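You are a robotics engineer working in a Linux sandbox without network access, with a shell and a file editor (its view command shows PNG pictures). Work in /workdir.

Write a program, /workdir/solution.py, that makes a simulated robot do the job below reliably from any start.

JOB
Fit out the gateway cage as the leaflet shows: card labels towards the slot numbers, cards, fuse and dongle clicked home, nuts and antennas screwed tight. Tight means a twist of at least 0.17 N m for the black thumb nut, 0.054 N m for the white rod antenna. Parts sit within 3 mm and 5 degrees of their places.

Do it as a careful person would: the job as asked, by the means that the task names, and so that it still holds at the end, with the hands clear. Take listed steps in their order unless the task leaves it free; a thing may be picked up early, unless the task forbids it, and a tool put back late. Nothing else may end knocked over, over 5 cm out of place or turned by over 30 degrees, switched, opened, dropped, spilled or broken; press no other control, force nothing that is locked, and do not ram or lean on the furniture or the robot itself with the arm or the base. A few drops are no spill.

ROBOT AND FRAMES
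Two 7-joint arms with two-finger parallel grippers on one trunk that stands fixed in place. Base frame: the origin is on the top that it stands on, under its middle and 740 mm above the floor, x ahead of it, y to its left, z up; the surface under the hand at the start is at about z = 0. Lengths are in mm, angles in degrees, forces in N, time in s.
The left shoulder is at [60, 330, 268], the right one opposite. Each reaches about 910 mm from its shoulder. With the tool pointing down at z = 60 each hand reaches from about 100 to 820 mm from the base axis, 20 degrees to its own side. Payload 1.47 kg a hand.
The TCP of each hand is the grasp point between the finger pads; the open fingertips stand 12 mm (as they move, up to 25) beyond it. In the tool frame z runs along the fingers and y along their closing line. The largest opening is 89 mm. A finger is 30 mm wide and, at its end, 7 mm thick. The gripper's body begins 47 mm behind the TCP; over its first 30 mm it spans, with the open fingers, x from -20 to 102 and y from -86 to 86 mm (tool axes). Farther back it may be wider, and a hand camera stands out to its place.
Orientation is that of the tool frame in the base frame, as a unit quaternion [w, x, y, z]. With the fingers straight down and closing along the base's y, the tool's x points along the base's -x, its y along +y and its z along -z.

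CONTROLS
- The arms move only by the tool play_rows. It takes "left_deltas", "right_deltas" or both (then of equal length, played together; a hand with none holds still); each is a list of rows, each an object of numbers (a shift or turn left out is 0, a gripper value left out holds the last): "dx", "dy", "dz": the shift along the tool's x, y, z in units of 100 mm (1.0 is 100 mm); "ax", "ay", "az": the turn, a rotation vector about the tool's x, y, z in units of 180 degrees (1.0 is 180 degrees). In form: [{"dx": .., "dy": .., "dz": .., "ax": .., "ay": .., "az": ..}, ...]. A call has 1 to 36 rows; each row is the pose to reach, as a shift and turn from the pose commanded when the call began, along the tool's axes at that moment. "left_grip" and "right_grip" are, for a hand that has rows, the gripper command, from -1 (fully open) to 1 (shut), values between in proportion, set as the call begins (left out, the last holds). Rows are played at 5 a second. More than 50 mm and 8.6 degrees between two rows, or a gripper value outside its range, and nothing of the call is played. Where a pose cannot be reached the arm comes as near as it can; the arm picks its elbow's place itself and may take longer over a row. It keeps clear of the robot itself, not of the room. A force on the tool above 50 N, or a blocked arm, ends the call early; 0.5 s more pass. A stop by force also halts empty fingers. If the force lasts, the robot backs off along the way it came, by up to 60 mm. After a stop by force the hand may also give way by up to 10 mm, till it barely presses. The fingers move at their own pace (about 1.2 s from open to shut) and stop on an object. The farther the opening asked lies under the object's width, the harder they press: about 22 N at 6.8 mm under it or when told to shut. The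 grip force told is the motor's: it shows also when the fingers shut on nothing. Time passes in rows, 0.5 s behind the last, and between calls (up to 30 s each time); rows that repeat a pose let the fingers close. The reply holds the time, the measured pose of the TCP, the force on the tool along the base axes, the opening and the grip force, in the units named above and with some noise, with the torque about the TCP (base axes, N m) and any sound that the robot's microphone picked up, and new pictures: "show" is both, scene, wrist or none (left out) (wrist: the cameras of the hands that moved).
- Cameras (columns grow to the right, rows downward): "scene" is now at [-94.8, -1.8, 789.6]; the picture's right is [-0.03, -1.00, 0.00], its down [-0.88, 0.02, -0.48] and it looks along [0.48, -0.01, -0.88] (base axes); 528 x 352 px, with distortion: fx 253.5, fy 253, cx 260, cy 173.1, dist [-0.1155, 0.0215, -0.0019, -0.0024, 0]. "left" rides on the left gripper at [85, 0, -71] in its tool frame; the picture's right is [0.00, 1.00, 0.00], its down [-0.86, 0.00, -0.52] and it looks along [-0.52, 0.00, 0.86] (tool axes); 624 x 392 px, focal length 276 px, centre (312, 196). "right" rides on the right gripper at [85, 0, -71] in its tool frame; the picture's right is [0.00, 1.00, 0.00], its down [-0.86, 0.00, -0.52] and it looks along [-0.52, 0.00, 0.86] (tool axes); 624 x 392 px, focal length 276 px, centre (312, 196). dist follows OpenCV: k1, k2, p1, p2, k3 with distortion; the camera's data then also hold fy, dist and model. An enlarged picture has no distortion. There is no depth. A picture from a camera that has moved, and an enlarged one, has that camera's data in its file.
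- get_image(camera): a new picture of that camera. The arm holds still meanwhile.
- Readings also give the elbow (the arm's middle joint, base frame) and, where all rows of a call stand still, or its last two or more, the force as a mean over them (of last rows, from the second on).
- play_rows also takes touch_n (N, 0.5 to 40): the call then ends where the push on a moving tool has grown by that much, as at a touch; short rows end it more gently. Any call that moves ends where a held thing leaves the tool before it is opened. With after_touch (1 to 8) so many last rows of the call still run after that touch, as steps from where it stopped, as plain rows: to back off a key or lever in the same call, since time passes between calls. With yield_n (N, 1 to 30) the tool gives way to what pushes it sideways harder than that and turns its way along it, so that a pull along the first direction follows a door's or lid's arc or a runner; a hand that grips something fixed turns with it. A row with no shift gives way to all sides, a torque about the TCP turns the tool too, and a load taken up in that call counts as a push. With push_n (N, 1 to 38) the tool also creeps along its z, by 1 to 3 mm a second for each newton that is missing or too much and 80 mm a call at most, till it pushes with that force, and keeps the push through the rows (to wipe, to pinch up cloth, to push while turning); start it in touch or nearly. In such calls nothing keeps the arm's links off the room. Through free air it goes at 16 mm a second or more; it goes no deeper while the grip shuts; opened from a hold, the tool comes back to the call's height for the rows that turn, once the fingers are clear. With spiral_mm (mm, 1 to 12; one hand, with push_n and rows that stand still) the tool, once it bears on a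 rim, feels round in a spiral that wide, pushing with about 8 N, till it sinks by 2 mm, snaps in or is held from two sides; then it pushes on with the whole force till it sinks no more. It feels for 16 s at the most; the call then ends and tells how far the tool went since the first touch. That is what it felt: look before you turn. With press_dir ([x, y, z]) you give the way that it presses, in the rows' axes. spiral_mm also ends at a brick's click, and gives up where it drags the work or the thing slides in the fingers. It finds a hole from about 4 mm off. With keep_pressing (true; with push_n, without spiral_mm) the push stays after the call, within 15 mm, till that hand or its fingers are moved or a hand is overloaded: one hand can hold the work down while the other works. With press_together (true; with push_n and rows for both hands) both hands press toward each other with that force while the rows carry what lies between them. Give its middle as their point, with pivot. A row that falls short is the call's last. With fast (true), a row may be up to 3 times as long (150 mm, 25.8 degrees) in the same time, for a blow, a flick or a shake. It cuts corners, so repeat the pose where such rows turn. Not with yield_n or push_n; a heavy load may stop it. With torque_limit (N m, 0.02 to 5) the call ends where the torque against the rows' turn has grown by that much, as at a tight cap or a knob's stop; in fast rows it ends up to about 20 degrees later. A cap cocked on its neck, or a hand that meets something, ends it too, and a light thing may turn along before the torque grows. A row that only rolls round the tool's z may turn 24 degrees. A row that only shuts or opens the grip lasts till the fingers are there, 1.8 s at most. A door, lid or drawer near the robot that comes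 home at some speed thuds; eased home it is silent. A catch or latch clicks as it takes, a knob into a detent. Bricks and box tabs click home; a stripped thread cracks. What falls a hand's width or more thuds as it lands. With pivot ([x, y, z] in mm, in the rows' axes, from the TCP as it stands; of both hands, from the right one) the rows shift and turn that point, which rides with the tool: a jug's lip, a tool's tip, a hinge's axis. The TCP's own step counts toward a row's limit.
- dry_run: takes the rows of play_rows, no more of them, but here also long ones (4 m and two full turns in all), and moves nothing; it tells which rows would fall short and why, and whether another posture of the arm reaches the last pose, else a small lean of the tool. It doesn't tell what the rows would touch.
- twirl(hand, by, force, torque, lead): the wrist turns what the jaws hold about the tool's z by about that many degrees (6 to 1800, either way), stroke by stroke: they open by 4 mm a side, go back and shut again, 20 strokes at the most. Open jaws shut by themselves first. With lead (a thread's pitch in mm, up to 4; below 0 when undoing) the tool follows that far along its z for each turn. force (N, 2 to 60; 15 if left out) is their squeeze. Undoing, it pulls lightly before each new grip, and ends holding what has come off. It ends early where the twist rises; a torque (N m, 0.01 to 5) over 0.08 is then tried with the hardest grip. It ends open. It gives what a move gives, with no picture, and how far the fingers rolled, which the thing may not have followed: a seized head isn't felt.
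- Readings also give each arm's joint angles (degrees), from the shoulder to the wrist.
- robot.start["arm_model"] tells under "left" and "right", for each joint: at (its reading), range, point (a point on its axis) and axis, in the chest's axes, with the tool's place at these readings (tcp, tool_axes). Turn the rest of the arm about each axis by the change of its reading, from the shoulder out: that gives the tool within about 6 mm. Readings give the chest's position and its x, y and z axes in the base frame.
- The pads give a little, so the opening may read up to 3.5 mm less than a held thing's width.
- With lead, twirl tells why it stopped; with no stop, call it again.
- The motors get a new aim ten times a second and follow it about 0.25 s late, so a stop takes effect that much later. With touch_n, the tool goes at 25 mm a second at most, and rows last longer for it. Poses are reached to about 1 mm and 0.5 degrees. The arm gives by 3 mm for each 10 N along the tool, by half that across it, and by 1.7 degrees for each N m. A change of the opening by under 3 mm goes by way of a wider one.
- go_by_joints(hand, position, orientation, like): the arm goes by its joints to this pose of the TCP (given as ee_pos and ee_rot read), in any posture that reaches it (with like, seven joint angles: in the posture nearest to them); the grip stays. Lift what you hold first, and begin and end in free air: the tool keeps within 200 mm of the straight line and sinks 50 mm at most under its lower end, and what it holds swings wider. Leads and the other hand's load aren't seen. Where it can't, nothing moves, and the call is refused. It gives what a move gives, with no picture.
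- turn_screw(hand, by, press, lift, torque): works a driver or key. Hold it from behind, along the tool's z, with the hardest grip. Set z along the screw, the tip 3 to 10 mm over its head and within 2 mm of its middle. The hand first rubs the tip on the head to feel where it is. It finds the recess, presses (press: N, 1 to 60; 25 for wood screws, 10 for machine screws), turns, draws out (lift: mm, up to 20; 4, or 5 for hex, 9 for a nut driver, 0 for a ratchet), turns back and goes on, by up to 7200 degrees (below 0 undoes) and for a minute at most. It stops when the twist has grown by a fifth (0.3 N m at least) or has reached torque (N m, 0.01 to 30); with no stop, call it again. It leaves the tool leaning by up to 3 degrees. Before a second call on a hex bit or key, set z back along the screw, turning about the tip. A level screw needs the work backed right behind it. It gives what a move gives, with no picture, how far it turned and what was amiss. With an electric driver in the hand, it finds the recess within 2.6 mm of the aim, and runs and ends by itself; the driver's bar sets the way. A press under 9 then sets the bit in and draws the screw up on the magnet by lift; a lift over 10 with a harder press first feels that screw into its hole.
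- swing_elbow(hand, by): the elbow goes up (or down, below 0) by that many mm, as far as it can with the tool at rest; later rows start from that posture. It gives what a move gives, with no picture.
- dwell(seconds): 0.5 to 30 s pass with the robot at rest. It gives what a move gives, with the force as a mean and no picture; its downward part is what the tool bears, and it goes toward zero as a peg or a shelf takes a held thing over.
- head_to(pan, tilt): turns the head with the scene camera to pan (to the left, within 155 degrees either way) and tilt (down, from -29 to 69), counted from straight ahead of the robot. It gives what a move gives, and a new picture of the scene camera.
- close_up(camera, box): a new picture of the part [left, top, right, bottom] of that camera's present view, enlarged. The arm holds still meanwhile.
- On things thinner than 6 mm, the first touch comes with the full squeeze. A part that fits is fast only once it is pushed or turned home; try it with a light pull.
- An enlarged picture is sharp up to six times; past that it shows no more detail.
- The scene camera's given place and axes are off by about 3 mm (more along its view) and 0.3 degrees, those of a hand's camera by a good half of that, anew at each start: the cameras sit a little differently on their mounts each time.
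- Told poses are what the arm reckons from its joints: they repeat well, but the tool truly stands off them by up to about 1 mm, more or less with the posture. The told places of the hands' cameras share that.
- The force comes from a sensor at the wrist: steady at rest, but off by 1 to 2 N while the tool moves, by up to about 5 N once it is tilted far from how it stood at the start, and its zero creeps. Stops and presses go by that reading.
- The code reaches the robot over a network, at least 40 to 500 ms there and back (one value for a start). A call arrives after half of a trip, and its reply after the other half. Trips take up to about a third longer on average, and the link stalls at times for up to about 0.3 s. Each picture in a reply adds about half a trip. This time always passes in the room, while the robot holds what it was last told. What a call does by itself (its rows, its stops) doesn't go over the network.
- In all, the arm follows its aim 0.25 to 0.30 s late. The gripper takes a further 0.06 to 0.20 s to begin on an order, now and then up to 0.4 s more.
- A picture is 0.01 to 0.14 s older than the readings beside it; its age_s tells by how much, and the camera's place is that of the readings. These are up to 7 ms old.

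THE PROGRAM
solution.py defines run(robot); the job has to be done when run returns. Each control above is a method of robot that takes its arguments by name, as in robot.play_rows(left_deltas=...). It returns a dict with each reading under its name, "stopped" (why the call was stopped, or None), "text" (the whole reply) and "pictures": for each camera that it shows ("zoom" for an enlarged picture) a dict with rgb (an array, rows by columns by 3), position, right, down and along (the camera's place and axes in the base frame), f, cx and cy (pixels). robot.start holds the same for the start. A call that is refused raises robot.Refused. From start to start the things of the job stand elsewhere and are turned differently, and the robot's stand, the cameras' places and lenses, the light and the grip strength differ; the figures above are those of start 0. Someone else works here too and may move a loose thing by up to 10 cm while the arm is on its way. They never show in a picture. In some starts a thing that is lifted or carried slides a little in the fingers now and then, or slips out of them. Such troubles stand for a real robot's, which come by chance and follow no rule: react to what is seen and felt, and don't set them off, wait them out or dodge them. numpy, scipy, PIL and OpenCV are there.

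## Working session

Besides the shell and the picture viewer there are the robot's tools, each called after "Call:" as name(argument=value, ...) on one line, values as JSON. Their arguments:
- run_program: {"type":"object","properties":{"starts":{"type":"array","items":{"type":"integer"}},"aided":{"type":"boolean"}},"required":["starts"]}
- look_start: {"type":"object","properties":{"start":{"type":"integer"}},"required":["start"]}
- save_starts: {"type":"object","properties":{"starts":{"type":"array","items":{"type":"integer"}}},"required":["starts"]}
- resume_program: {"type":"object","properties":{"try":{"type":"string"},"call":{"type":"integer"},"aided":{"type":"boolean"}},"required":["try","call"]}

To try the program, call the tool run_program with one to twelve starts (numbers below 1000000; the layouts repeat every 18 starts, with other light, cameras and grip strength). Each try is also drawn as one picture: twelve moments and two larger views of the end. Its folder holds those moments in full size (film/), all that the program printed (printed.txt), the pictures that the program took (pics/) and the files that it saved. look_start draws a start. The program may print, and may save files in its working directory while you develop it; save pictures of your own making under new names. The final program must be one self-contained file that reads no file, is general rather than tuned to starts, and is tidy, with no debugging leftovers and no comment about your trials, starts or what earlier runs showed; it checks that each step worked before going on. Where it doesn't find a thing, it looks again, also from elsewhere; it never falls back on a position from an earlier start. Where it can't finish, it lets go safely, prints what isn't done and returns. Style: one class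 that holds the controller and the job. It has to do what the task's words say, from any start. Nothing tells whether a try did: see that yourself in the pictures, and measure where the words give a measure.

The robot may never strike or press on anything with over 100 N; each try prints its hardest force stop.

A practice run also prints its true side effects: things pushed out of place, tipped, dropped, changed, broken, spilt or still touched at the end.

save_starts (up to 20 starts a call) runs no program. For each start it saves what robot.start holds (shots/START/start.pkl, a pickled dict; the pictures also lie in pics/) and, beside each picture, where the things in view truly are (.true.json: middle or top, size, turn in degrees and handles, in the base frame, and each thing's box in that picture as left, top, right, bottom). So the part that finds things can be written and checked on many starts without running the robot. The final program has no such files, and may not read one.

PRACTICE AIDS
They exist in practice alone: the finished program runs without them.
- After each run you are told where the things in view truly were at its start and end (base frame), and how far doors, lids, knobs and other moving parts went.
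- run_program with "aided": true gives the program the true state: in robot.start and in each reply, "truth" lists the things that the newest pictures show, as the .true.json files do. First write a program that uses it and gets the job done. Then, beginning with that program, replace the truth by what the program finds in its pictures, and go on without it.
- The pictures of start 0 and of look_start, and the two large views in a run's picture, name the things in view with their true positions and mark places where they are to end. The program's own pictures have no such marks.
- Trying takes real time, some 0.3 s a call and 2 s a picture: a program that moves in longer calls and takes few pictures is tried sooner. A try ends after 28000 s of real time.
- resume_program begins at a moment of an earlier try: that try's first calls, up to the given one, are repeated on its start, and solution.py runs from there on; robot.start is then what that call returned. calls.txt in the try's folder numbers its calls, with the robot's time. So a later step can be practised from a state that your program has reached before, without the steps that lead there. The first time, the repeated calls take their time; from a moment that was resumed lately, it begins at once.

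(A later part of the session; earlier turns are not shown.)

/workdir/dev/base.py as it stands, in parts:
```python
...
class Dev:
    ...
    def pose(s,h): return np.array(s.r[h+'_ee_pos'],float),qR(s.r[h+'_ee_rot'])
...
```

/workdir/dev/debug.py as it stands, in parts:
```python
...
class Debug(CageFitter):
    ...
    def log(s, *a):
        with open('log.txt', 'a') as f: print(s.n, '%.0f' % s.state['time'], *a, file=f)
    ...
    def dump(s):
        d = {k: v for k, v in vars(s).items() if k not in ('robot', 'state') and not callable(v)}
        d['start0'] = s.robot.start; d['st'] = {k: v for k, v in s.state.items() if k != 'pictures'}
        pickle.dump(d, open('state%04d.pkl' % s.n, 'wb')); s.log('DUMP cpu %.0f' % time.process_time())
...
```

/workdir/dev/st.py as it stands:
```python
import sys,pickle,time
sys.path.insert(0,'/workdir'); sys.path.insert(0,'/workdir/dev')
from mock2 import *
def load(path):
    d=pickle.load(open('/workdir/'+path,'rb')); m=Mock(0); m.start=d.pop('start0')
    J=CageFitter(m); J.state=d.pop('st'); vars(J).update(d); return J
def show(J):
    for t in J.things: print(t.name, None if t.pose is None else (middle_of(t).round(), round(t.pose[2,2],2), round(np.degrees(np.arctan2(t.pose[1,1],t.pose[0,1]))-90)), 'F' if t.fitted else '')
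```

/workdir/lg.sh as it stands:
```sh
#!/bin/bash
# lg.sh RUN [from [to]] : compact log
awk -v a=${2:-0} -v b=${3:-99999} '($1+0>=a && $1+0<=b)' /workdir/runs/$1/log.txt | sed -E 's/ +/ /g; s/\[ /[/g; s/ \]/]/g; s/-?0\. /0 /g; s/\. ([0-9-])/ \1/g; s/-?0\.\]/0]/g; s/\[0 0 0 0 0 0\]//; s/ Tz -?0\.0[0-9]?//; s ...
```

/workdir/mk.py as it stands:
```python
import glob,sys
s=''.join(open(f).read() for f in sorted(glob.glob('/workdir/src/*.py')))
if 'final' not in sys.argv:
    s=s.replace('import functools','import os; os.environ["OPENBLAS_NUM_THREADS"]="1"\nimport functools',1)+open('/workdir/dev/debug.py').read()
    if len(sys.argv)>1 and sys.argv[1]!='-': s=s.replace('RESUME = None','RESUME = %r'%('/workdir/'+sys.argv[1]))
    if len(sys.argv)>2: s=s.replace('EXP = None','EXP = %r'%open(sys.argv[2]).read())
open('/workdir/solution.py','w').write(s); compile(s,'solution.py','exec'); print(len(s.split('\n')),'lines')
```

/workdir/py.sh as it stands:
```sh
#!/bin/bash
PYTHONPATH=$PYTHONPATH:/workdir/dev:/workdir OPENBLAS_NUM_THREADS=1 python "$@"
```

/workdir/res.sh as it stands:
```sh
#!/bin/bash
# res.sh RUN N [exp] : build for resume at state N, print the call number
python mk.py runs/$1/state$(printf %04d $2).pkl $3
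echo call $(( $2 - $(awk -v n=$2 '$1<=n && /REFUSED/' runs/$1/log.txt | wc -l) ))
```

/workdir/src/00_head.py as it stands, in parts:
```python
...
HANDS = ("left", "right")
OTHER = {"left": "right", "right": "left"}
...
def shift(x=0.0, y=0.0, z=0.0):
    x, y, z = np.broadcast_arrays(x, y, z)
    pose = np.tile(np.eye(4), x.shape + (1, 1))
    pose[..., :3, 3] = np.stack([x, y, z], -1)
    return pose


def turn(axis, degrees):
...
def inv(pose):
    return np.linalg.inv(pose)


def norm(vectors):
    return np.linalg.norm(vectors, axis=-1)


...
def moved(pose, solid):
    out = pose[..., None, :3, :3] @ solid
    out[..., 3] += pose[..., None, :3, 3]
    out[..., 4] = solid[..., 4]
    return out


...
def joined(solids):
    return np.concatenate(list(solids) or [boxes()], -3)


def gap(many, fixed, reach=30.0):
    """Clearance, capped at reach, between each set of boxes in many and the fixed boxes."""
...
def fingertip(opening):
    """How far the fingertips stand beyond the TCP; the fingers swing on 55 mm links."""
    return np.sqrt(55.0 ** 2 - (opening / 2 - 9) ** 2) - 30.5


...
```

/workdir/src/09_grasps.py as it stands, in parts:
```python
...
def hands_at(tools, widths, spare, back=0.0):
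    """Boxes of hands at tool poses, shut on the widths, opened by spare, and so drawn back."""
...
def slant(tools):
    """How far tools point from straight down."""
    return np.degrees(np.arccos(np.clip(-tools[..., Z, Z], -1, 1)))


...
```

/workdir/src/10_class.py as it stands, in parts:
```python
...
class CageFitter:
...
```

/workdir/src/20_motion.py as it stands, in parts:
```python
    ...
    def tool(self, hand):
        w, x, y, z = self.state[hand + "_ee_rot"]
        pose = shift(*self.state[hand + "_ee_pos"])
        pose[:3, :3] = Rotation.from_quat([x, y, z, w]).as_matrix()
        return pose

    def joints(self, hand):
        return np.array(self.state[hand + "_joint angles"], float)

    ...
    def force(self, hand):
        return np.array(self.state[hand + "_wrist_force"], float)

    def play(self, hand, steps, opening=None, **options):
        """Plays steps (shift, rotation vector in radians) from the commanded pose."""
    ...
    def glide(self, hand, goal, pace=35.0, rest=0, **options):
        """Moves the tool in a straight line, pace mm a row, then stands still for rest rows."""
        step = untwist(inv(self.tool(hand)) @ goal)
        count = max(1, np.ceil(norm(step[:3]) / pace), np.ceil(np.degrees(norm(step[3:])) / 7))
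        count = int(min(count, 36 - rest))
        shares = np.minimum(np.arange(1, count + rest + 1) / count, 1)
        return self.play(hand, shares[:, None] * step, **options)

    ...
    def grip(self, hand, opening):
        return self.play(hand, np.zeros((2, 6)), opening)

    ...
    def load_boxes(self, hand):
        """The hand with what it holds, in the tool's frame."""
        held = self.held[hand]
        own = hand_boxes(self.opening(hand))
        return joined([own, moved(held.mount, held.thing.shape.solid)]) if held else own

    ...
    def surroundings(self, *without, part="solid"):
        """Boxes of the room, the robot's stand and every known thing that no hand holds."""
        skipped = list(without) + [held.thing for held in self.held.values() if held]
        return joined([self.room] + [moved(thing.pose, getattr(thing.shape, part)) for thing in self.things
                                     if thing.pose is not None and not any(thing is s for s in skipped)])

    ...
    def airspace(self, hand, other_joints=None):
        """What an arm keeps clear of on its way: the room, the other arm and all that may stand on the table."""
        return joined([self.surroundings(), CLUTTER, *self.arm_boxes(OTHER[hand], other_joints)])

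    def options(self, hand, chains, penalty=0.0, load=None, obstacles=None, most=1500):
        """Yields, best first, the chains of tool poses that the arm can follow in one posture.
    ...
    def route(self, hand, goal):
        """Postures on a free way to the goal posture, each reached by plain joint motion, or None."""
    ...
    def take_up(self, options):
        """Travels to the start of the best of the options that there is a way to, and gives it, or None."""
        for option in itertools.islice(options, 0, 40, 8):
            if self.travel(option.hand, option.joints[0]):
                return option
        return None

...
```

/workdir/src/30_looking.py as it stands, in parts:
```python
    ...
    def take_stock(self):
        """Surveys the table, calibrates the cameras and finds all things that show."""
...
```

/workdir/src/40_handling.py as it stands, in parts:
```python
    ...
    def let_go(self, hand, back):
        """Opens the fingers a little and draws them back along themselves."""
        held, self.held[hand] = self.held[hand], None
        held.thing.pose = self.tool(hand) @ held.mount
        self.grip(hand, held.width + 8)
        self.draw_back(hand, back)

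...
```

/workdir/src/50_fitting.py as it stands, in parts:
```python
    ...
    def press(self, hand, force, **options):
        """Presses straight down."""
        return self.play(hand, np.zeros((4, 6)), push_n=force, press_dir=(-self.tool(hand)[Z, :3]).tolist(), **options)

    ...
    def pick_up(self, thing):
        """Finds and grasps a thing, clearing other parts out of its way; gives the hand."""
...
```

```bash
cd /workdir; W=200 ./lg.sh 024_start0 | grep -E "TR|Err|heard" | sed 's/\.0,/,/g'
```

```text
172 336 TR start F [0.6 0.6 0.7] [0.04, -0.06, 0.08] 30.0 [(re, 408, 184, 48, -90, 0), (ye, 488, 350, 49, 133, 0)]
174 338 TR 3 F [0.3 -0.2 -0.1] [0, 0.02, 0.56] 30.4 [(re, 408, 184, 48, -90, 0), (ye, 489, 350, 49, 133, 0)]
176 341 TR 6 F [0.5 0 0] [0.05, -0.03, 0.42] 31.2 [(re, 408, 184, 48, -91, 0), (ye, 489, 349, 49, 133, 0)]
178 343 TR 10 F [0.5 -0.4 0] [-0.05, 0.01, 0.41] 31.6 [(re, 408, 184, 48, -91, 0), (ye, 490, 349, 49, 133, 0)]
180 346 TR 15 F [1.3 0.8 -0.2] [0.09, -0.14, 0.34] 32.0 [(re, 409, 183, 48, -91, 0), (ye, 491, 347, 49, 132, 1)]
182 348 TR 20 F [-0.4 2.8 0.5] [0.1, -0.1, 0.27] 32.4 [(re, 409, 182, 48, -91, 0), (ye, 491, 347, 49, 132, 1)]
184 350 TR 25 F [-0.4 3.3 0.6] [0.05, -0.04, 0.21] 32.4 [(re, 409, 182, 48, -91, 0), (ye, 491, 347, 49, 132, 1)]
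186 353 TR 30 F [-0.4 3 0.2] [0.08, 0, 0.17] 32.0 [(re, 409, 182, 48, -91, 0), (ye, 491, 347, 49, 132, 1)]
188 355 TR 35 F [-1 3.5 0.4] [0.07, -0.05, 0.06] 31.6 [(re, 409, 182, 48, -91, 0), (ye, 491, 346, 49, 132, 1)]
190 358 TR 40 F [-2.3 2.7 3.5] [0, 0.09, -0.02] 30.8 [(re, 409, 182, 48, -91, 0), (ye, 491, 346, 49, 132, 1)]
192 360 TR 45 F [-3 2.1 3.5] [-0.01, 0.11, -0.07] 29.6 [(re, 409, 182, 48, -91, 0), (ye, 492, 346, 49, 132, 0)]
194 363 TR 50 F [-2.8 2.5 4.] [0, 0.16, -0.11] 28.5 [(re, 409, 182, 48, -91, 0), (ye, 492, 346, 49, 132, 0)]
196 365 TR 55 F [-4 2.9 4.] [0.02, 0.19, -0.46] 26.1 [(re, 409, 182, 48, -91, 0), (ye, 492, 346, 49, 132, 0)]
198 368 TR up F [-2.6 -0.5 -3.4] [-0.06, 0.15, -0.52] 26.1 [(re, 410, 181, 49, -91, 1), (ye, 493, 347, 51, 132, 0)]
200 370 TR down F [-2.9 0.1 0.6] [-0.03, 0.2, -0.51] 26.1 [(re, 411, 182, 48, -91, 0), (ye, 494, 347, 49, 132, 1)]
```

```bash
cd /workdir; W=175 ./lg.sh 021_start9 385 1326 | grep -E "touch_n: (30|4)\}|SAY|HOLD|PICK|force|heard|blocked" | cut -c1-175 | head -60
```

```text
393 630 l [0 -0.3 -20 0 0 0] {touch_n: 4} @ [491.9 252.1 105.2] F [1.6 0.3 -2.9] w 30.0 27.9 | row 3 (left hand): TOUCH 
400 652 l [0.3 -0.8 -39.8 -0.1 0 0] {touch_n: 30} @ [491 252.5 133.4] F [4.7 -0.3 -25.4] w 30.3 28.1 Tz 0.16
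406 664 HOLD yellow card of slot 3 score 0.92 n 307 fc 20 [-0.4 -0.2 1.1 -2.8 1.9 -0.3]
407 666 SAY the yellow card of slot 3 slipped out of the fingers
542 890 PICK yellow card of slot 3 80 left cost 20 w 30.0 44.0 [0 0 6.] [0 0 -1.] [17.8 13.3 0 122.2 0.1 44.3 -53.2]
551 905 l [0 -0.1 -20 0 0 0] {touch_n: 4} @ [527.1 179.8 110] F [2.1 0.1 -2.5] w 30.0 28.2 | row 4 (left hand): TOUCH 
558 926 l [-0.6 0.5 -39.8 0.3 0.1 0] {touch_n: 30} @ [524.5 182.4 132.9] F [1.8 2.4 -25.9] w 30.3 28.1 Tz 0.19
564 938 HOLD yellow card of slot 3 score 0.94 n 425 fc 20 [0.2 0.5 0.9 2.7 -1.5 -0.3]
565 940 SAY the yellow card of slot 3 slipped out of the fingers
597 986 PICK yellow card of slot 3 80 left cost 19 w 30.0 44.0 [0 0 6.] [0 0 -1.] [19.6 21.6 0 109.7 0.1 49.2 -64.6]
607 1004 l [0 0.1 -20 0 0 0] {touch_n: 4} @ [567.7 148.4 126.1] F [-0.3 -0.4 -3.3] w 30.0 27.7
608 1006 l [-0.9 0 -21 0.3 0.2 0.1] {touch_n: 30} @ [568.7 149.9 148.5] F [-0.1 -0.6 -3.4] w 30.0 27.8
609 1008 SAY the yellow card of slot 3 slipped out of the fingers
720 1192 PICK yellow card of slot 3 80 left cost 19 w 30.0 44.0 [0 0 6.] [0 0 -1.] [18.1 25.5 0 102.2 1.6 57.2 -65.7]
730 1208 l [-0.4 1.7 -19.9 0 0 0] {touch_n: 4} @ [578.4 156.2 129.7] F [0.7 -0.3 -3.1] w 30.0 27.8
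738 1231 l [-0.6 4 -39.8 -0.2 0.2 -0.2] {touch_n: 30} @ [573.9 160.2 136.3] F [1.6 4.3 -23.3] w 31.2 27.7
741 1238 SAY the yellow card of slot 3 slipped out of the fingers
893 1492 PICK yellow card of slot 3 80 right cost 122 w 2.4 16.4 [-18.2 -36.5 1.2] [0.3 1 0] [52.8 72.6 0 41.4 -72.4 36 -3.6]
905 1516 r [-1.2 17.4 -9.8 0 0 0] {touch_n: 4} @ [639.2 301.5 133.9] F [-1.7 -0.1 -3.2] w 2.4 24.5 | [stops so far: 1, the hardest at 50 N]
906 1518 r [-1.3 18 -9.8 -0.2 -0.2 0] {touch_n: 30} @ [639.2 301.3 154.6] F [-1.7 -0.1 -3.2] w 2.4 25.0 | [stops so far: 1, the hardest at 50 N]
909 1521 HOLD yellow card of slot 3 score 0.87 n 276 fc 20 [0.1 -1 -0.2 -0.5 0 0.3]
910 1526 SAY the yellow card of slot 3 slipped out of the fingers
948 1577 PICK yellow card of slot 3 80 left cost 33 w 30.0 44.0 [0 0 6.] [0 0 -1.] [1.6 31 0 95.3 7 89.4 100.7]
957 1594 l [0.2 -12 -16 0 0 0] {touch_n: 4} @ [495.6 287.4 127.6] F [1 -1.3 -2.3] w 30.0 27.4 Tz -0.14 | [stops so far: 1, the hardest at 50 N]
964 1618 l [0 -23.5 -32 0.1 0.1 0] {touch_n: 30} @ [496.1 288.2 148.3] F [0.6 -0.9 -2.2] w 30.0 28.0 Tz -0.25 | [stops so far: 1, the hardest at 50 N]
970 1630 HOLD yellow card of slot 3 score 0.92 n 301 fc 20 [-0.2 -0.5 0.3 -0.7 -0.3 0]
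974 1635 HOLD yellow card of slot 3 score 0.62 n 303 fc 20 [-1.3 0.3 10.3 0.5 -24.9 -0.3]
976 1637 SAY the cage isnt where it was
977 1640 SAY the yellow card of slot 3 slipped out of the fingers
1134 1907 PICK yellow card of slot 3 80 right cost 76 w 2.4 16.4 [-3 -46 1.2] [1 0 0] [35.9 55.7 0 66.3 -7.2 51.1 -48.3]
1146 1930 r [0.1 3.2 -19.7 0 0 0] {touch_n: 4} @ [645 72.3 58.4] F [-0.1 -0.3 0] w 2.4 24.9 | [stops so far: 1, the hardest at 50 N]
1147 1932 SAY the yellow card of slot 3 slipped out of the fingers
1148 1933 SAY a move was stopped: stopped in row 1 (right hand): the held thing left the tool; the commanded pose is now the measured one
1270 2144 PICK yellow card of slot 3 80 right cost 98 w 2.4 16.4 [-3 -46 1.2] [1 0 0] [35.1 55.8 0 66.1 -7.1 51 -49.7]
1282 2169 r [0.1 3 -19.8 0 0 0] {touch_n: 4} @ [651.1 64.4 56.9] F [0 0.1 0.1] w 2.4 24.8 | [stops so far: 1, the hardest at 50 N]
1283 2171 r [-0.1 3.2 -21 0 0.2 0] {touch_n: 30} @ [651.2 64.8 79.] F [-0.1 -0.1 0] w 2.4 25.1 | [stops so far: 1, the hardest at 50 N]
1286 2174 HOLD yellow card of slot 3 score 0.91 n 239 fc 20 [0.6 -0.2 -0.8 -0.5 -0.1 0]
1291 2184 HOLD yellow card of slot 3 score 0.96 n 250 fc 20 [-0.1 -0.1 0.8 0.2 0.2 0]
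1303 2201 HOLD yellow card of slot 3 score 0.94 n 438 fc 20 [-0.3 -0.1 -0.4 -0.1 0 -0.1]
1308 2208 HOLD yellow card of slot 3 score 0.95 n 438 fc 20 [0.6 0.7 -0.5 -0.3 0.1 0]
1313 2214 HOLD yellow card of slot 3 score 0.95 n 426 fc 20 [0.2 -0.2 -0.1 0.2 -0.2 0.1]
1317 2220 l [-0.1 0.1 13.3 0 0 0] {touch_n: 4} @ [334.2 -159.1 173.5] F [0.6 1.3 -0.4] w 30.0 28.0 | [stops so far: 1, the hardest at 50 N]
1325 2234 l  {push_n: 36} @ [334.3 -161.7 110.8] F [-0.1 0.7 0.2] w 30.0 28.1 | row 3 (left hand): the force on the tool passed its limit at 50 N (the readings are from after 
1326 2236 SAY the yellow card of slot 3 didnt go home
```

View /workdir/runs/021_start9/film.png

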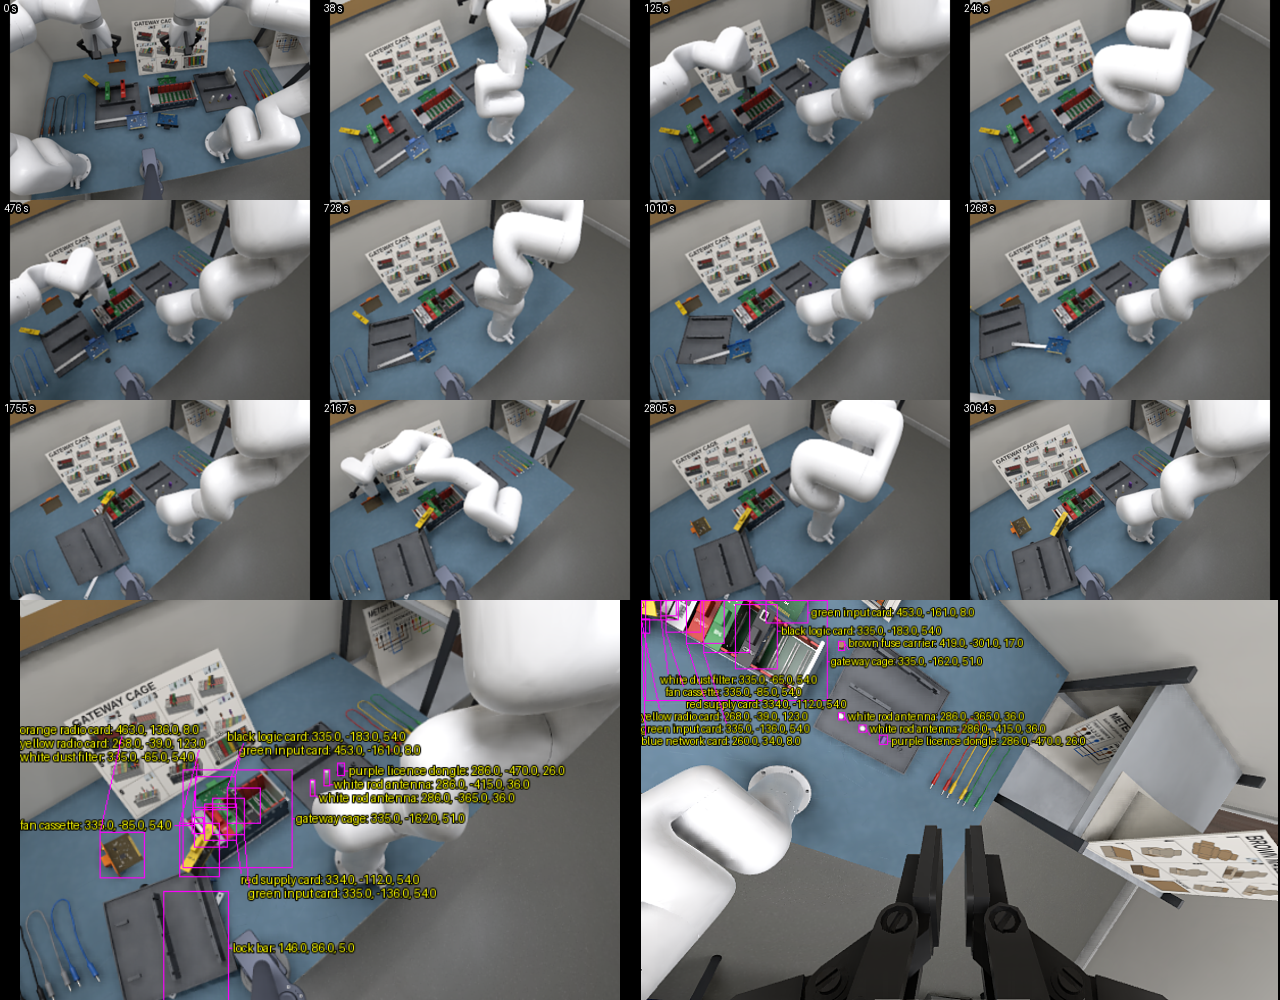

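```bash
cd /workdir; cat > dev/x4.py <<'E'
job.take_stock()
t=job.steps[5]; job.now=t
h=job.pick_up(t) if not any(job.held.values()) else [k for k in HANDS if job.held[k]][0]
o=OTHER[h]
def tr(tag):
    q=job.play(h,np.zeros((2,6)),show='scene')
    job.log('TR',tag,'F',job.force(h),job.force(o),q[h+'_torque'],q[h+'_gripper_width'],[(x['name'][:2],*x['centre'],x.get('yaw'),x.get('tilt')) for x in q['truth'] if x['name'][:3] in ('yel','ora')])
    return q
tray=min(job.trays,key=lambda x:norm(x.pose[:3,3]-job.tool(h)[:3,3]))
job.let_go(h,30); job.grip(h,89)
T=job.tool(h)
T1=T@turn(Z,-38)   # world +38
job.glide(h,T1)
T0=shift(z=t.pose[2,3]-7+fingertip(89)-T1[2,3])@T1
job.glide(h,T0,pace=4,touch_n=5)
spots=tray.pose@shift(*np.mgrid[-90:-20:10,-50:-15:10],16).reshape(-1,4,4)
aims = np.array([turn(Z, heading) @ turn(Y, 180 - tilt) @ turn(Z, roll) @ shift(z=-fingertip(0)) for heading in range(0, 360, 45) for tilt in (0,20) for roll in (0, 90,180, 270)])
tools=np.vstack(spots[:,None]@aims)
P=tray.pose@shift(-118,123)
others=joined([job.surroundings(),*[moved(P@turn(Z,-a)@inv(P)@T0,job.load_boxes(h)) for a in (0,30,60)]])
free=gap(hands_at(tools,0,0,50),others,5)>1.5
job.grip(o,0)
opt=job.take_up(job.options(o,np.stack([tools[free]@shift(z=-150),tools[free]],1),0,obstacles=job.airspace(o)))
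job.glide(o,opt.poses[1],pace=10,touch_n=6); job.glide(o,shift(z=-15)@opt.poses[1],pace=2,touch_n=5)
CageFitter.press(job,o,30,keep_pressing=True)
job.dump(); tr(0)
for a in (3,6,9,12,15,20,25,30,35,40,45,50,55,60,65):
    r=job.glide(h,P@turn(Z,-a)@inv(P)@T0,pace=.5); q=tr(a)
    if r['stopped'] or abs(q[h+'_torque'][2])>4.5: break
E
./res.sh 022_start0 171 dev/x4.py
```

```text
2010 lines
call 171
```

Call:
resume_program(try="022_start0", call=171, aided=true)

```text
start 0: the program ran to its end; ended at 413 s after 42 calls; force stops 0; side effects: cc tray l is still touched; cc radio is still touched; picture: runs/025_start0/film.png
truly, at the start (base frame, mm): gateway cage middle [336.0, -60.0, 51.0], turned -90.0 degrees; white dust filter middle [408.0, -421.0, 48.0], turned -90.0 degrees; fan cassette middle [397.0, -336.0, 48.0], turned -36.0 degrees; lock bar middle [264.0, 224.0, 16.0], turned -90.0 degrees; red supply card middle [408.0, 185.0, 48.0], turned -90.0 degrees; green input card middle [206.0, -186.0, 12.0], turned 167.0 degrees; yellow radio card middle [489.0, 351.0, 49.0], turned 133.0 degrees; black logic card middle [429.0, -201.0, 38.0], turned -89.0 degrees; green input card middle [359.0, 130.0, 48.0], turned -73.0 degrees; blue network card middle [485.0, 60.0, 12.0], turned -25.0 degrees; orange radio card middle [408.0, 224.0, 48.0], turned -90.0 degrees; black thumb nut middle [189.0, -48.0, 9.0], turned -115.0 degrees; black thumb nut middle [163.0, 206.0, 9.0], turned 164.0 degrees; brown fuse carrier middle [486.0, -75.0, 17.0], turned -39.0 degrees; purple licence dongle middle [286.0, -370.0, 26.0], turned -90.0 degrees; white rod antenna middle [286.0, -265.0, 36.0], turned -90.0 degrees
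truly, at the end (base frame, mm): gateway cage middle [336.0, -60.0, 51.0], turned -90.0 degrees; white dust filter middle [408.0, -421.0, 48.0], turned -90.0 degrees; lock bar middle [252.0, 248.0, 15.0], turned -102.0 degrees; red supply card middle [374.0, 192.0, 48.0], turned -106.0 degrees; green input card middle [206.0, -187.0, 12.0], turned 165.0 degrees; yellow radio card middle [493.0, 339.0, 12.0], turned -120.0 degrees; green input card middle [347.0, 107.0, 12.0], turned 74.0 degrees; blue network card middle [481.0, 61.0, 8.0], turned 157.0 degrees; orange radio card middle [385.0, 229.0, 48.0], turned -105.0 degrees; black thumb nut middle [189.0, -48.0, 9.0], turned -115.0 degrees; black thumb nut middle [163.0, 206.0, 9.0], turned 164.0 degrees; brown fuse carrier middle [486.0, -75.0, 17.0], turned -39.0 degrees; white rod antenna middle [286.0, -265.0, 36.0], turned -90.0 degrees; card tray middle [334.0, 244.0, 17.0], turned -106.0 degrees; blue test plug middle [259.0, 405.0, 6.0], turned 90.0 degrees; blue test lead middle [380.0, 425.0, 3.0]
```

```bash
cd /workdir; W=200 ./lg.sh 025_start0 | grep -E "TR|Err|heard|line|TOUCH|DUMP" | sed 's/\.0,/,/g'
```

```text
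181 360 r [-5.3 0.5 13.8 -0.1 0 0.2] {touch_n: 5} @ [311.5 259 32.] F [-0.7 -0.1 0.7] w 0.0 18.0 | row 7 (right hand): TOUCH 
182 362 DUMP cpu 2
183 363 TR 0 F [0 0.2 0.1] [-8.1 -16 30] [-0.02, -0.01, 0.01] 88.9 [(ye, 488, 350, 49, 133, 0), (or, 408, 224, 48, -90, 0)]
185 366 TR 3 F [0.1 0.4 0] [-8.1 -16 30] [-0.05, 0, 0.0] 88.9 [(ye, 488, 351, 49, 133, 0), (or, 408, 224, 48, -90, 0)]
187 368 TR 6 F [-1.3 1.9 -0.5] [-8 -15.9 29.9] [-0.01, 0.03, 0.35] 89.3 [(ye, 489, 350, 49, 133, 0), (or, 408, 224, 48, -90, 0)]
189 371 TR 9 F [-2.1 3.6 -1.7] [-7.8 -15.8 30] [0.05, -0.01, 1.01] 89.7 [(ye, 489, 350, 49, 131, 1), (or, 408, 224, 48, -90, 0)]
191 374 TR 12 F [-1.9 2.9 -2.] [-7.8 -15.6 29.8] [0.07, -0.02, 1.81] 89.7 [(ye, 490, 349, 49, 128, 1), (or, 408, 225, 48, -90, 0)]
193 377 TR 15 F [4.1 -6.3 -4.8] [-7.8 -2.1 29.5] [-0.06, 0.05, 1.73] 89.7 [(ye, 494, 342, 49, 123, 3), (or, 402, 225, 48, -97, 1)]
195 381 TR 20 F [5.5 -7.6 -5.1] [-7.1 0.2 28.4] [-0.13, -0.01, 2.07] 89.7 [(ye, 493, 345, 49, 119, 5), (or, 402, 227, 48, -96, 1)]
197 384 TR 25 F [4.6 -5.7 -2.9] [-7.2 0.7 29.3] [-0.08, -0.01, 2.38] 89.7 [(ye, 493, 345, 50, 114, 5), (or, 402, 228, 48, -96, 1)]
199 386 TR 30 F [5.2 -4.1 -4.] [-7.4 0.2 29.6] [-0.06, -0.05, 2.58] 90.1 [(ye, 494, 345, 50, 110, 5), (or, 403, 228, 48, -96, 1)]
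201 390 TR 35 F [6 -2.9 -3.1] [-7.5 0.2 29.6] [0, -0.13, 2.81] 90.1 [(ye, 494, 344, 50, 104, 5), (or, 403, 228, 48, -96, 1)]
203 394 TR 40 F [7.4 -0.5 -2.7] [-7.5 0.4 29.6] [0.05, -0.34, 2.93] 90.1 [(ye, 494, 342, 50, 99, 4), (or, 403, 228, 48, -96, 1)]
205 397 TR 45 F [10 0.5 -2.7] [-7.4 0.1 29.7] [0.05, -0.47, 3.01] 90.1 [(ye, 494, 341, 50, 94, 4), (or, 403, 228, 48, -96, 1)]
207 400 TR 50 F [11.3 1.3 -2.1] [-7.5 0.3 29.7] [0.04, -0.62, 3.01] 90.1 [(ye, 495, 340, 50, 89, 3), (or, 403, 228, 48, -96, 1)]
209 404 TR 55 F [14.3 1.5 -2.4] [-7.7 0.3 29.6] [0.05, -0.79, 4.35] 90.1 [(ye, 494, 339, 51, 87, 3), (or, 402, 228, 48, -96, 1)]
211 407 TR 60 F [9.9 -13.2 1.] [-13.4 11.2 29.3] [-0.49, -0.73, 3.9] 90.1 [(ye, 491, 327, 51, 77, 7), (or, 385, 229, 48, -105, 2)]
213 413 TR 65 F [0.4 0.1 0] [-12.6 12.3 29.1] [-0.01, 0.06, 0.01] 88.9 [(ye, 493, 339, 12, -120, 90), (or, 385, 229, 48, -105, 2)]
213 413 DUMP cpu 2
```

```bash
cd /workdir
cat > dev/x4.py <<'E'
job.take_stock()
t=job.steps[5]; job.now=t
h=job.pick_up(t) if not any(job.held.values()) else [k for k in HANDS if job.held[k]][0]
o=OTHER[h]
def tr(tag):
    q=job.play(h,np.zeros((2,6)),show='scene')
    job.log('TR',tag,'F',job.force(h),job.force(o),q[h+'_torque'],q[h+'_gripper_width'],[(x['name'][:2],*x['centre'],x.get('yaw'),x.get('tilt')) for x in q['truth'] if x['name'][:3] in ('yel','ora')])
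    return q
tray=min(job.trays,key=lambda x:norm(x.pose[:3,3]-job.tool(h)[:3,3]))
job.let_go(h,30); job.grip(h,89)
T=job.tool(h)
T1=max([T@turn(Z,a) for a in (90,-90)],key=lambda p:p[0,0]+p[1,0])
job.glide(h,T1)
T0=shift(z=t.pose[2,3]-9+fingertip(89)-T1[2,3])@T1@shift(-12)
job.glide(h,T0,pace=4,touch_n=5)
sgn=np.sign(T0[1,1]-T0[0,1]); T0=T0@shift(y=32*sgn)
job.glide(h,T0,pace=4,touch_n=5)
spots=tray.pose@shift(*np.mgrid[-100:-40:10,30:90:10],16).reshape(-1,4,4)
aims = np.array([turn(Z, heading) @ turn(Y, 180 - tilt) @ turn(Z, roll) @ shift(z=-fingertip(0)) for heading in range(0, 360, 45) for tilt in (0,10,20,35) for roll in (0, 90,180, 270)])
tools=np.vstack(spots[:,None]@aims)
P=T0@shift(0,-32*sgn,T0[2,3]-7)
def at(a): return P@turn(X,a*sgn)@inv(P)@T0
job.log(at(20)[:3,3],T0[:3,3])
others=joined([job.surroundings(),*[moved(at(a),job.load_boxes(h)) for a in (0,25,50)]])
free=np.concatenate([gap(hands_at(x,0,0,50),others,5)>1.5 for x in np.array_split(tools,8)])
job.grip(o,0)
opt=job.take_up(job.options(o,np.stack([tools[free]@shift(z=-150),tools[free]],1),norm(tools[free][:,:2,3]-P[:2,3])+slant(tools[free]),obstacles=job.airspace(o)))
job.glide(o,opt.poses[1],pace=10,touch_n=6); job.glide(o,shift(z=-15)@opt.poses[1],pace=2,touch_n=5)
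CageFitter.press(job,o,30,keep_pressing=True)
job.dump(); tr(0)
for a in (3,6,9,12,15,18,21,24,27,30,35,40,45,50):
    r=job.glide(h,at(a),pace=1); q=tr(a)
    if r['stopped'] or norm(job.force(h))>42: break
E
./res.sh 022_start0 171 dev/x4.py
```

```text
2010 lines
call 171
```

Call:
resume_program(try="022_start0", call=171, aided=true)

```text
start 0: the program ran to its end; ended at 352 s after 7 calls; force stops 0; side effects: none; picture: runs/026_start0/film.png
truly, at the start (base frame, mm): gateway cage middle [336.0, -60.0, 51.0], turned -90.0 degrees; white dust filter middle [408.0, -421.0, 48.0], turned -90.0 degrees; fan cassette middle [397.0, -336.0, 48.0], turned -36.0 degrees; lock bar middle [264.0, 224.0, 16.0], turned -90.0 degrees; red supply card middle [408.0, 185.0, 48.0], turned -90.0 degrees; green input card middle [206.0, -186.0, 12.0], turned 167.0 degrees; yellow radio card middle [489.0, 351.0, 49.0], turned 133.0 degrees; black logic card middle [429.0, -201.0, 38.0], turned -89.0 degrees; green input card middle [359.0, 130.0, 48.0], turned -73.0 degrees; blue network card middle [485.0, 60.0, 12.0], turned -25.0 degrees; orange radio card middle [408.0, 224.0, 48.0], turned -90.0 degrees; black thumb nut middle [189.0, -48.0, 9.0], turned -115.0 degrees; black thumb nut middle [163.0, 206.0, 9.0], turned 164.0 degrees; brown fuse carrier middle [486.0, -75.0, 17.0], turned -39.0 degrees; purple licence dongle middle [286.0, -370.0, 26.0], turned -90.0 degrees; white rod antenna middle [286.0, -265.0, 36.0], turned -90.0 degrees
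truly, at the end (base frame, mm): gateway cage middle [336.0, -60.0, 51.0], turned -90.0 degrees; white dust filter middle [408.0, -421.0, 48.0], turned -90.0 degrees; fan cassette middle [397.0, -336.0, 48.0], turned -36.0 degrees; lock bar middle [264.0, 224.0, 16.0], turned -90.0 degrees; red supply card middle [408.0, 184.0, 48.0], turned -90.0 degrees; green input card middle [206.0, -186.0, 12.0], turned 167.0 degrees; yellow radio card middle [488.0, 350.0, 49.0], turned 133.0 degrees; black logic card middle [429.0, -201.0, 38.0], turned -89.0 degrees; green input card middle [359.0, 130.0, 48.0], turned -73.0 degrees; blue network card middle [485.0, 60.0, 12.0], turned -25.0 degrees; orange radio card middle [408.0, 224.0, 48.0], turned -90.0 degrees; black thumb nut middle [189.0, -48.0, 9.0], turned -115.0 degrees; black thumb nut middle [163.0, 206.0, 9.0], turned 164.0 degrees; brown fuse carrier middle [486.0, -75.0, 17.0], turned -39.0 degrees; purple licence dongle middle [286.0, -370.0, 26.0], turned -90.0 degrees; white rod antenna middle [286.0, -265.0, 36.0], turned -90.0 degrees
 (most recent call last):
  File "solution.py", line 2007, in run
    try: exec(EXP, {**globals(), 'job': job, 's': job}) if EXP else job.work()
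         ~~~~^^^^^^^^^^^^^^^^^^^^^^^^^^^^^^^^^^^^^^^^^^
  File "<string>", line 28, in <module>
AttributeError: 'NoneType' object has no attribute 'poses'
```

```bash
cd /workdir; W=200 ./lg.sh 026_start0 | grep -E "TR|Err|heard|line|TOUCH|DUMP|row " | sed 's/\.0,/,/g'
```

```text
 File "solution.py", line 2007, in run
 File "<string>", line 28, in <module>
AttributeError: NoneType object has no attribute poses
178 352 DUMP cpu 2
```

```bash
cd /workdir; W=200 ./lg.sh 026_start0 | head -12; cat > /tmp/t.py <<'E'
from st import *
np.set_printoptions(precision=1,suppress=True,linewidth=200)
job=load('runs/026_start0/state0178.pkl'); h='left'; o='right'
tray=min(job.trays,key=lambda x:norm(x.pose[:3,3]-job.tool(h)[:3,3]))
T0=job.tool(h); sgn=np.sign(T0[1,1]-T0[0,1])
spots=tray.pose@shift(*np.mgrid[-100:-40:10,-50:90:10],16).reshape(-1,4,4)
aims = np.array([turn(Z, heading) @ turn(Y, 180 - tilt) @ turn(Z, roll) @ shift(z=-fingertip(0)) for heading in range(0, 360, 45) for tilt in (0,10,20,35) for roll in (0, 90,180, 270)])
tools=np.vstack(spots[:,None]@aims)
P=T0@shift(0,-32*sgn,T0[2,3]-7)
def at(a): return P@turn(X,a*sgn)@inv(P)@T0
others=joined([job.surroundings(),*[moved(at(a),job.load_boxes(h)) for a in (0,25,50)]])
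free=np.concatenate([gap(hands_at(x,0,0,50),others,5)>1.5 for x in np.array_split(tools,8)])
print(free.sum(), at(20)[:3,3],T0[:3,3])
for opt in itertools.islice(job.options(o,np.stack([tools[free]@shift(z=-150),tools[free]],1),norm(tools[free][:,:2,3]-P[:2,3])+slant(tools[free]),obstacles=job.airspace(o),most=20000),0,40,8):
    print(opt.cost,(inv(tray.pose)@opt.poses[1]@shift(z=fingertip(0)))[:3,3],slant(opt.poses[1]),opt.joints[0], job.route(o,opt.joints[0]) is not None)
E
./py.sh /tmp/t.py
```

```text
172 336 l  {g0.14} @ [488.1 350.4 104.1] F [0.2 0.2 0] w 37.8 0.0
173 338 l [0 0 -30 0 0 0]  @ [488.3 350.5 134.7] F [0 0.4 -0.2] w 37.8 0.0
174 340 l  {g-1.0} @ [488.3 350.3 134.3] F [0 0.2 0] w 88.9 0.0
175 343 l [0 0 0 0 0 90]  @ [488.4 351 134.] F [0 0.3 0] w 88.9 0.0
176 347 l [-11.9 0.4 57.1 -0.4 0.3 0] {touch_n: 5} @ [479.8 341.4 76.5] F [-0.1 0.1 0.1] w 88.9 0.0
177 350 l [0.4 -32.7 -0.6 0.1 0.2 0.3] {touch_n: 5} @ [457.3 365.9 77.6] F [0.2 0.2 0.2] w 88.9 0.0
177 350 [442.8 381.6 61.5] [457.7 365.6 76.8]
178 352 r  {g1.0} @ [262.3 -424.5 664.8] F [-0.5 0.3 0.2] w 0.0 17.8
178 352 Traceback (most recent call last):
 File "solution.py", line 2007, in run
 try: exec(EXP, {**globals(), job: job, s: job}) if EXP else job.work()
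 ~~~~^^^^^^^^^^^^^^^^^^^^^^^^^^^^^^^^^^^^^^^^^^
1557 [442.5 382.1  62.3] [457.4 365.8  77.7]
169.5445556985895 [-60. -20.  16.] 10.000000000000012 [  63.4   29.6    0.    86.1    5.4   55.5 -119.1] True
172.2228433685978 [-100.  -20.   16.] 20.00000000000001 [  50.3   27.1   15.    96.1    3.5   39.8 -119.5] True
175.0958625296291 [-50. -20.  16.] 10.000000000000012 [63.  27.7  0.  88.9  5.5 54.5 60.4] True
176.70395454750155 [-50. -20.  16.] 10.000000000000012 [51.  28.4 15.  89.  -3.3 54.4 65.7] True
178.90778526875303 [-90. -20.  16.] 20.00000000000001 [  58.    25.4   15.    98.2  -23.    41.2 -138.9] True
```

```bash
cd /workdir; python - <<'E'
s=open('dev/x4.py').read()
s=s.replace("job.grip(h,89)","job.grip(h,36)").replace("t.pose[2,3]-9+fingertip(89)","t.pose[2,3]-7+fingertip(23)").replace("T0=T0@shift(y=32*sgn)\njob.glide(h,T0,pace=4,touch_n=5)","job.grip(h,0)").replace("-32*sgn","0").replace("30:90:10","-50:90:10").replace("obstacles=job.airspace(o))","obstacles=job.airspace(o),most=20000)").replace("@shift(-12)\n","@shift(-6)\n")
open('dev/x4.py','w').write(s)
E
./res.sh 022_start0 171 dev/x4.py
```

```text
2010 lines
call 171
```

Call:
resume_program(try="022_start0", call=171, aided=true)

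```text
start 0: the program ran to its end; ended at 423 s after 41 calls; force stops 0; side effects: cc tray l is still touched; cc radio is still touched; picture: runs/027_start0/film.png
truly, at the start (base frame, mm): gateway cage middle [336.0, -60.0, 51.0], turned -90.0 degrees; white dust filter middle [408.0, -421.0, 48.0], turned -90.0 degrees; fan cassette middle [397.0, -336.0, 48.0], turned -36.0 degrees; lock bar middle [264.0, 224.0, 16.0], turned -90.0 degrees; red supply card middle [408.0, 185.0, 48.0], turned -90.0 degrees; green input card middle [206.0, -186.0, 12.0], turned 167.0 degrees; yellow radio card middle [489.0, 351.0, 49.0], turned 133.0 degrees; black logic card middle [429.0, -201.0, 38.0], turned -89.0 degrees; green input card middle [359.0, 130.0, 48.0], turned -73.0 degrees; blue network card middle [485.0, 60.0, 12.0], turned -25.0 degrees; orange radio card middle [408.0, 224.0, 48.0], turned -90.0 degrees; black thumb nut middle [189.0, -48.0, 9.0], turned -115.0 degrees; black thumb nut middle [163.0, 206.0, 9.0], turned 164.0 degrees; brown fuse carrier middle [486.0, -75.0, 17.0], turned -39.0 degrees; purple licence dongle middle [286.0, -370.0, 26.0], turned -90.0 degrees; white rod antenna middle [286.0, -265.0, 36.0], turned -90.0 degrees
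truly, at the end (base frame, mm): gateway cage middle [336.0, -60.0, 51.0], turned -90.0 degrees; white dust filter middle [408.0, -421.0, 48.0], turned -90.0 degrees; fan cassette middle [397.0, -336.0, 48.0], turned -36.0 degrees; lock bar middle [262.0, 231.0, 15.0], turned -89.0 degrees; red supply card middle [407.0, 196.0, 48.0], turned -89.0 degrees; green input card middle [206.0, -186.0, 12.0], turned 167.0 degrees; yellow radio card middle [458.0, 384.0, 41.0], turned 133.0 degrees; green input card middle [359.0, 140.0, 48.0], turned -71.0 degrees; blue network card middle [485.0, 60.0, 12.0], turned -26.0 degrees; orange radio card middle [406.0, 236.0, 48.0], turned -89.0 degrees; black thumb nut middle [189.0, -48.0, 9.0], turned -115.0 degrees; black thumb nut middle [163.0, 206.0, 9.0], turned 164.0 degrees; brown fuse carrier middle [486.0, -75.0, 17.0], turned -39.0 degrees; blue test lead middle [380.0, 425.0, 3.0]; card tray middle [354.0, 234.0, 17.0], turned -89.0 degrees; grey test lead middle [380.0, 485.0, 3.0]
```

```bash
cd /workdir; W=200 ./lg.sh 027_start0 | grep -E "TR|Err|heard|line|TOUCH|DUMP|row " | sed 's/\.0,/,/g'
```

```text
182 367 r [5.2 0.2 14.3 -0.1 0 -0.1] {touch_n: 5} @ [380.1 309.7 32.1] F [-0.6 0 0.7] w 0.0 16.5 | row 7 (right hand): TOUCH 
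183 369 DUMP cpu 4
184 370 TR 0 F [0 0.3 0] [-8.7 -18 30.4] [-0.01, 0.01, -0.06] 22.6 [(ye, 488, 350, 49, 133, 0), (or, 408, 224, 48, -90, 0)]
186 373 TR 3 F [3.2 -4.7 0.4] [-8.6 -17.6 30.2] [0, 0.13, 0.06] 22.6 [(ye, 488, 351, 49, 133, 1), (or, 408, 225, 48, -90, 0)]
188 377 TR 6 F [6.5 -2 0.3] [-6.9 -8 28.5] [0.24, -0.12, 0.05] 22.6 [(ye, 486, 357, 49, 133, 2), (or, 407, 232, 48, -90, 2)]
190 380 TR 9 F [11.2 -5.4 0.1] [-6.9 -8.2 28.6] [0.07, -0.16, 0.11] 22.6 [(ye, 485, 357, 49, 133, 3), (or, 407, 232, 48, -90, 2)]
192 384 TR 12 F [10 -3.9 0.5] [-9.5 -4.3 28.4] [0.13, -0.21, 0.3] 23.0 [(ye, 481, 362, 50, 134, 3), (or, 406, 236, 48, -89, 2)]
194 388 TR 15 F [13.4 -6.7 2.9] [-9.5 -4.4 28.4] [0.01, -0.22, 0.35] 22.6 [(ye, 480, 362, 50, 134, 3), (or, 406, 236, 48, -89, 2)]
196 391 TR 18 F [19.8 -11 5.5] [-9.4 -4.4 28.4] [-0.05, -0.45, 0.45] 22.6 [(ye, 479, 363, 50, 134, 5), (or, 406, 236, 48, -89, 2)]
198 396 TR 21 F [13.4 -13.3 17.3] [-9.4 -3.9 28.1] [-0.48, -0.47, 0.02] 22.6 [(ye, 475, 365, 51, 133, 11), (or, 406, 236, 48, -89, 2)]
200 400 TR 24 F [-5.3 8.9 18.4] [-9.5 -3.7 28.] [0.02, 0, -0.28] 22.6 [(ye, 467, 377, 50, 133, 29), (or, 406, 236, 48, -89, 2)]
202 404 TR 27 F [-1 7.2 17.8] [-9.5 -3.7 27.9] [0.11, -0.09, -0.2] 22.6 [(ye, 472, 371, 53, 133, 18), (or, 406, 236, 48, -89, 2)]
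204 408 TR 30 F [0 8 16.9] [-9.4 -3.6 28.] [0.13, -0.26, -0.28] 22.6 [(ye, 469, 373, 52, 133, 24), (or, 406, 236, 48, -89, 2)]
206 412 TR 35 F [-1.6 9.9 15.9] [-9.3 -3.7 27.9] [0.2, -0.17, -0.28] 22.6 [(ye, 465, 377, 49, 133, 31), (or, 406, 236, 48, -89, 2)]
208 415 TR 40 F [-6.1 11.6 17.1] [-9.4 -3.6 27.8] [0.08, -0.07, -0.34] 22.6 [(ye, 462, 379, 47, 133, 37), (or, 406, 236, 48, -89, 2)]
210 419 TR 45 F [-6.6 12.9 15.5] [-9.3 -3.7 28.] [0.1, -0.05, -0.24] 22.6 [(ye, 460, 382, 45, 133, 42), (or, 406, 236, 48, -89, 2)]
212 422 TR 50 F [-6.2 14 13.1] [-9.2 -3.7 27.9] [0.11, -0.09, -0.27] 22.6 [(ye, 458, 384, 41, 133, 48), (or, 406, 236, 48, -89, 2)]
212 422 DUMP cpu 4
```

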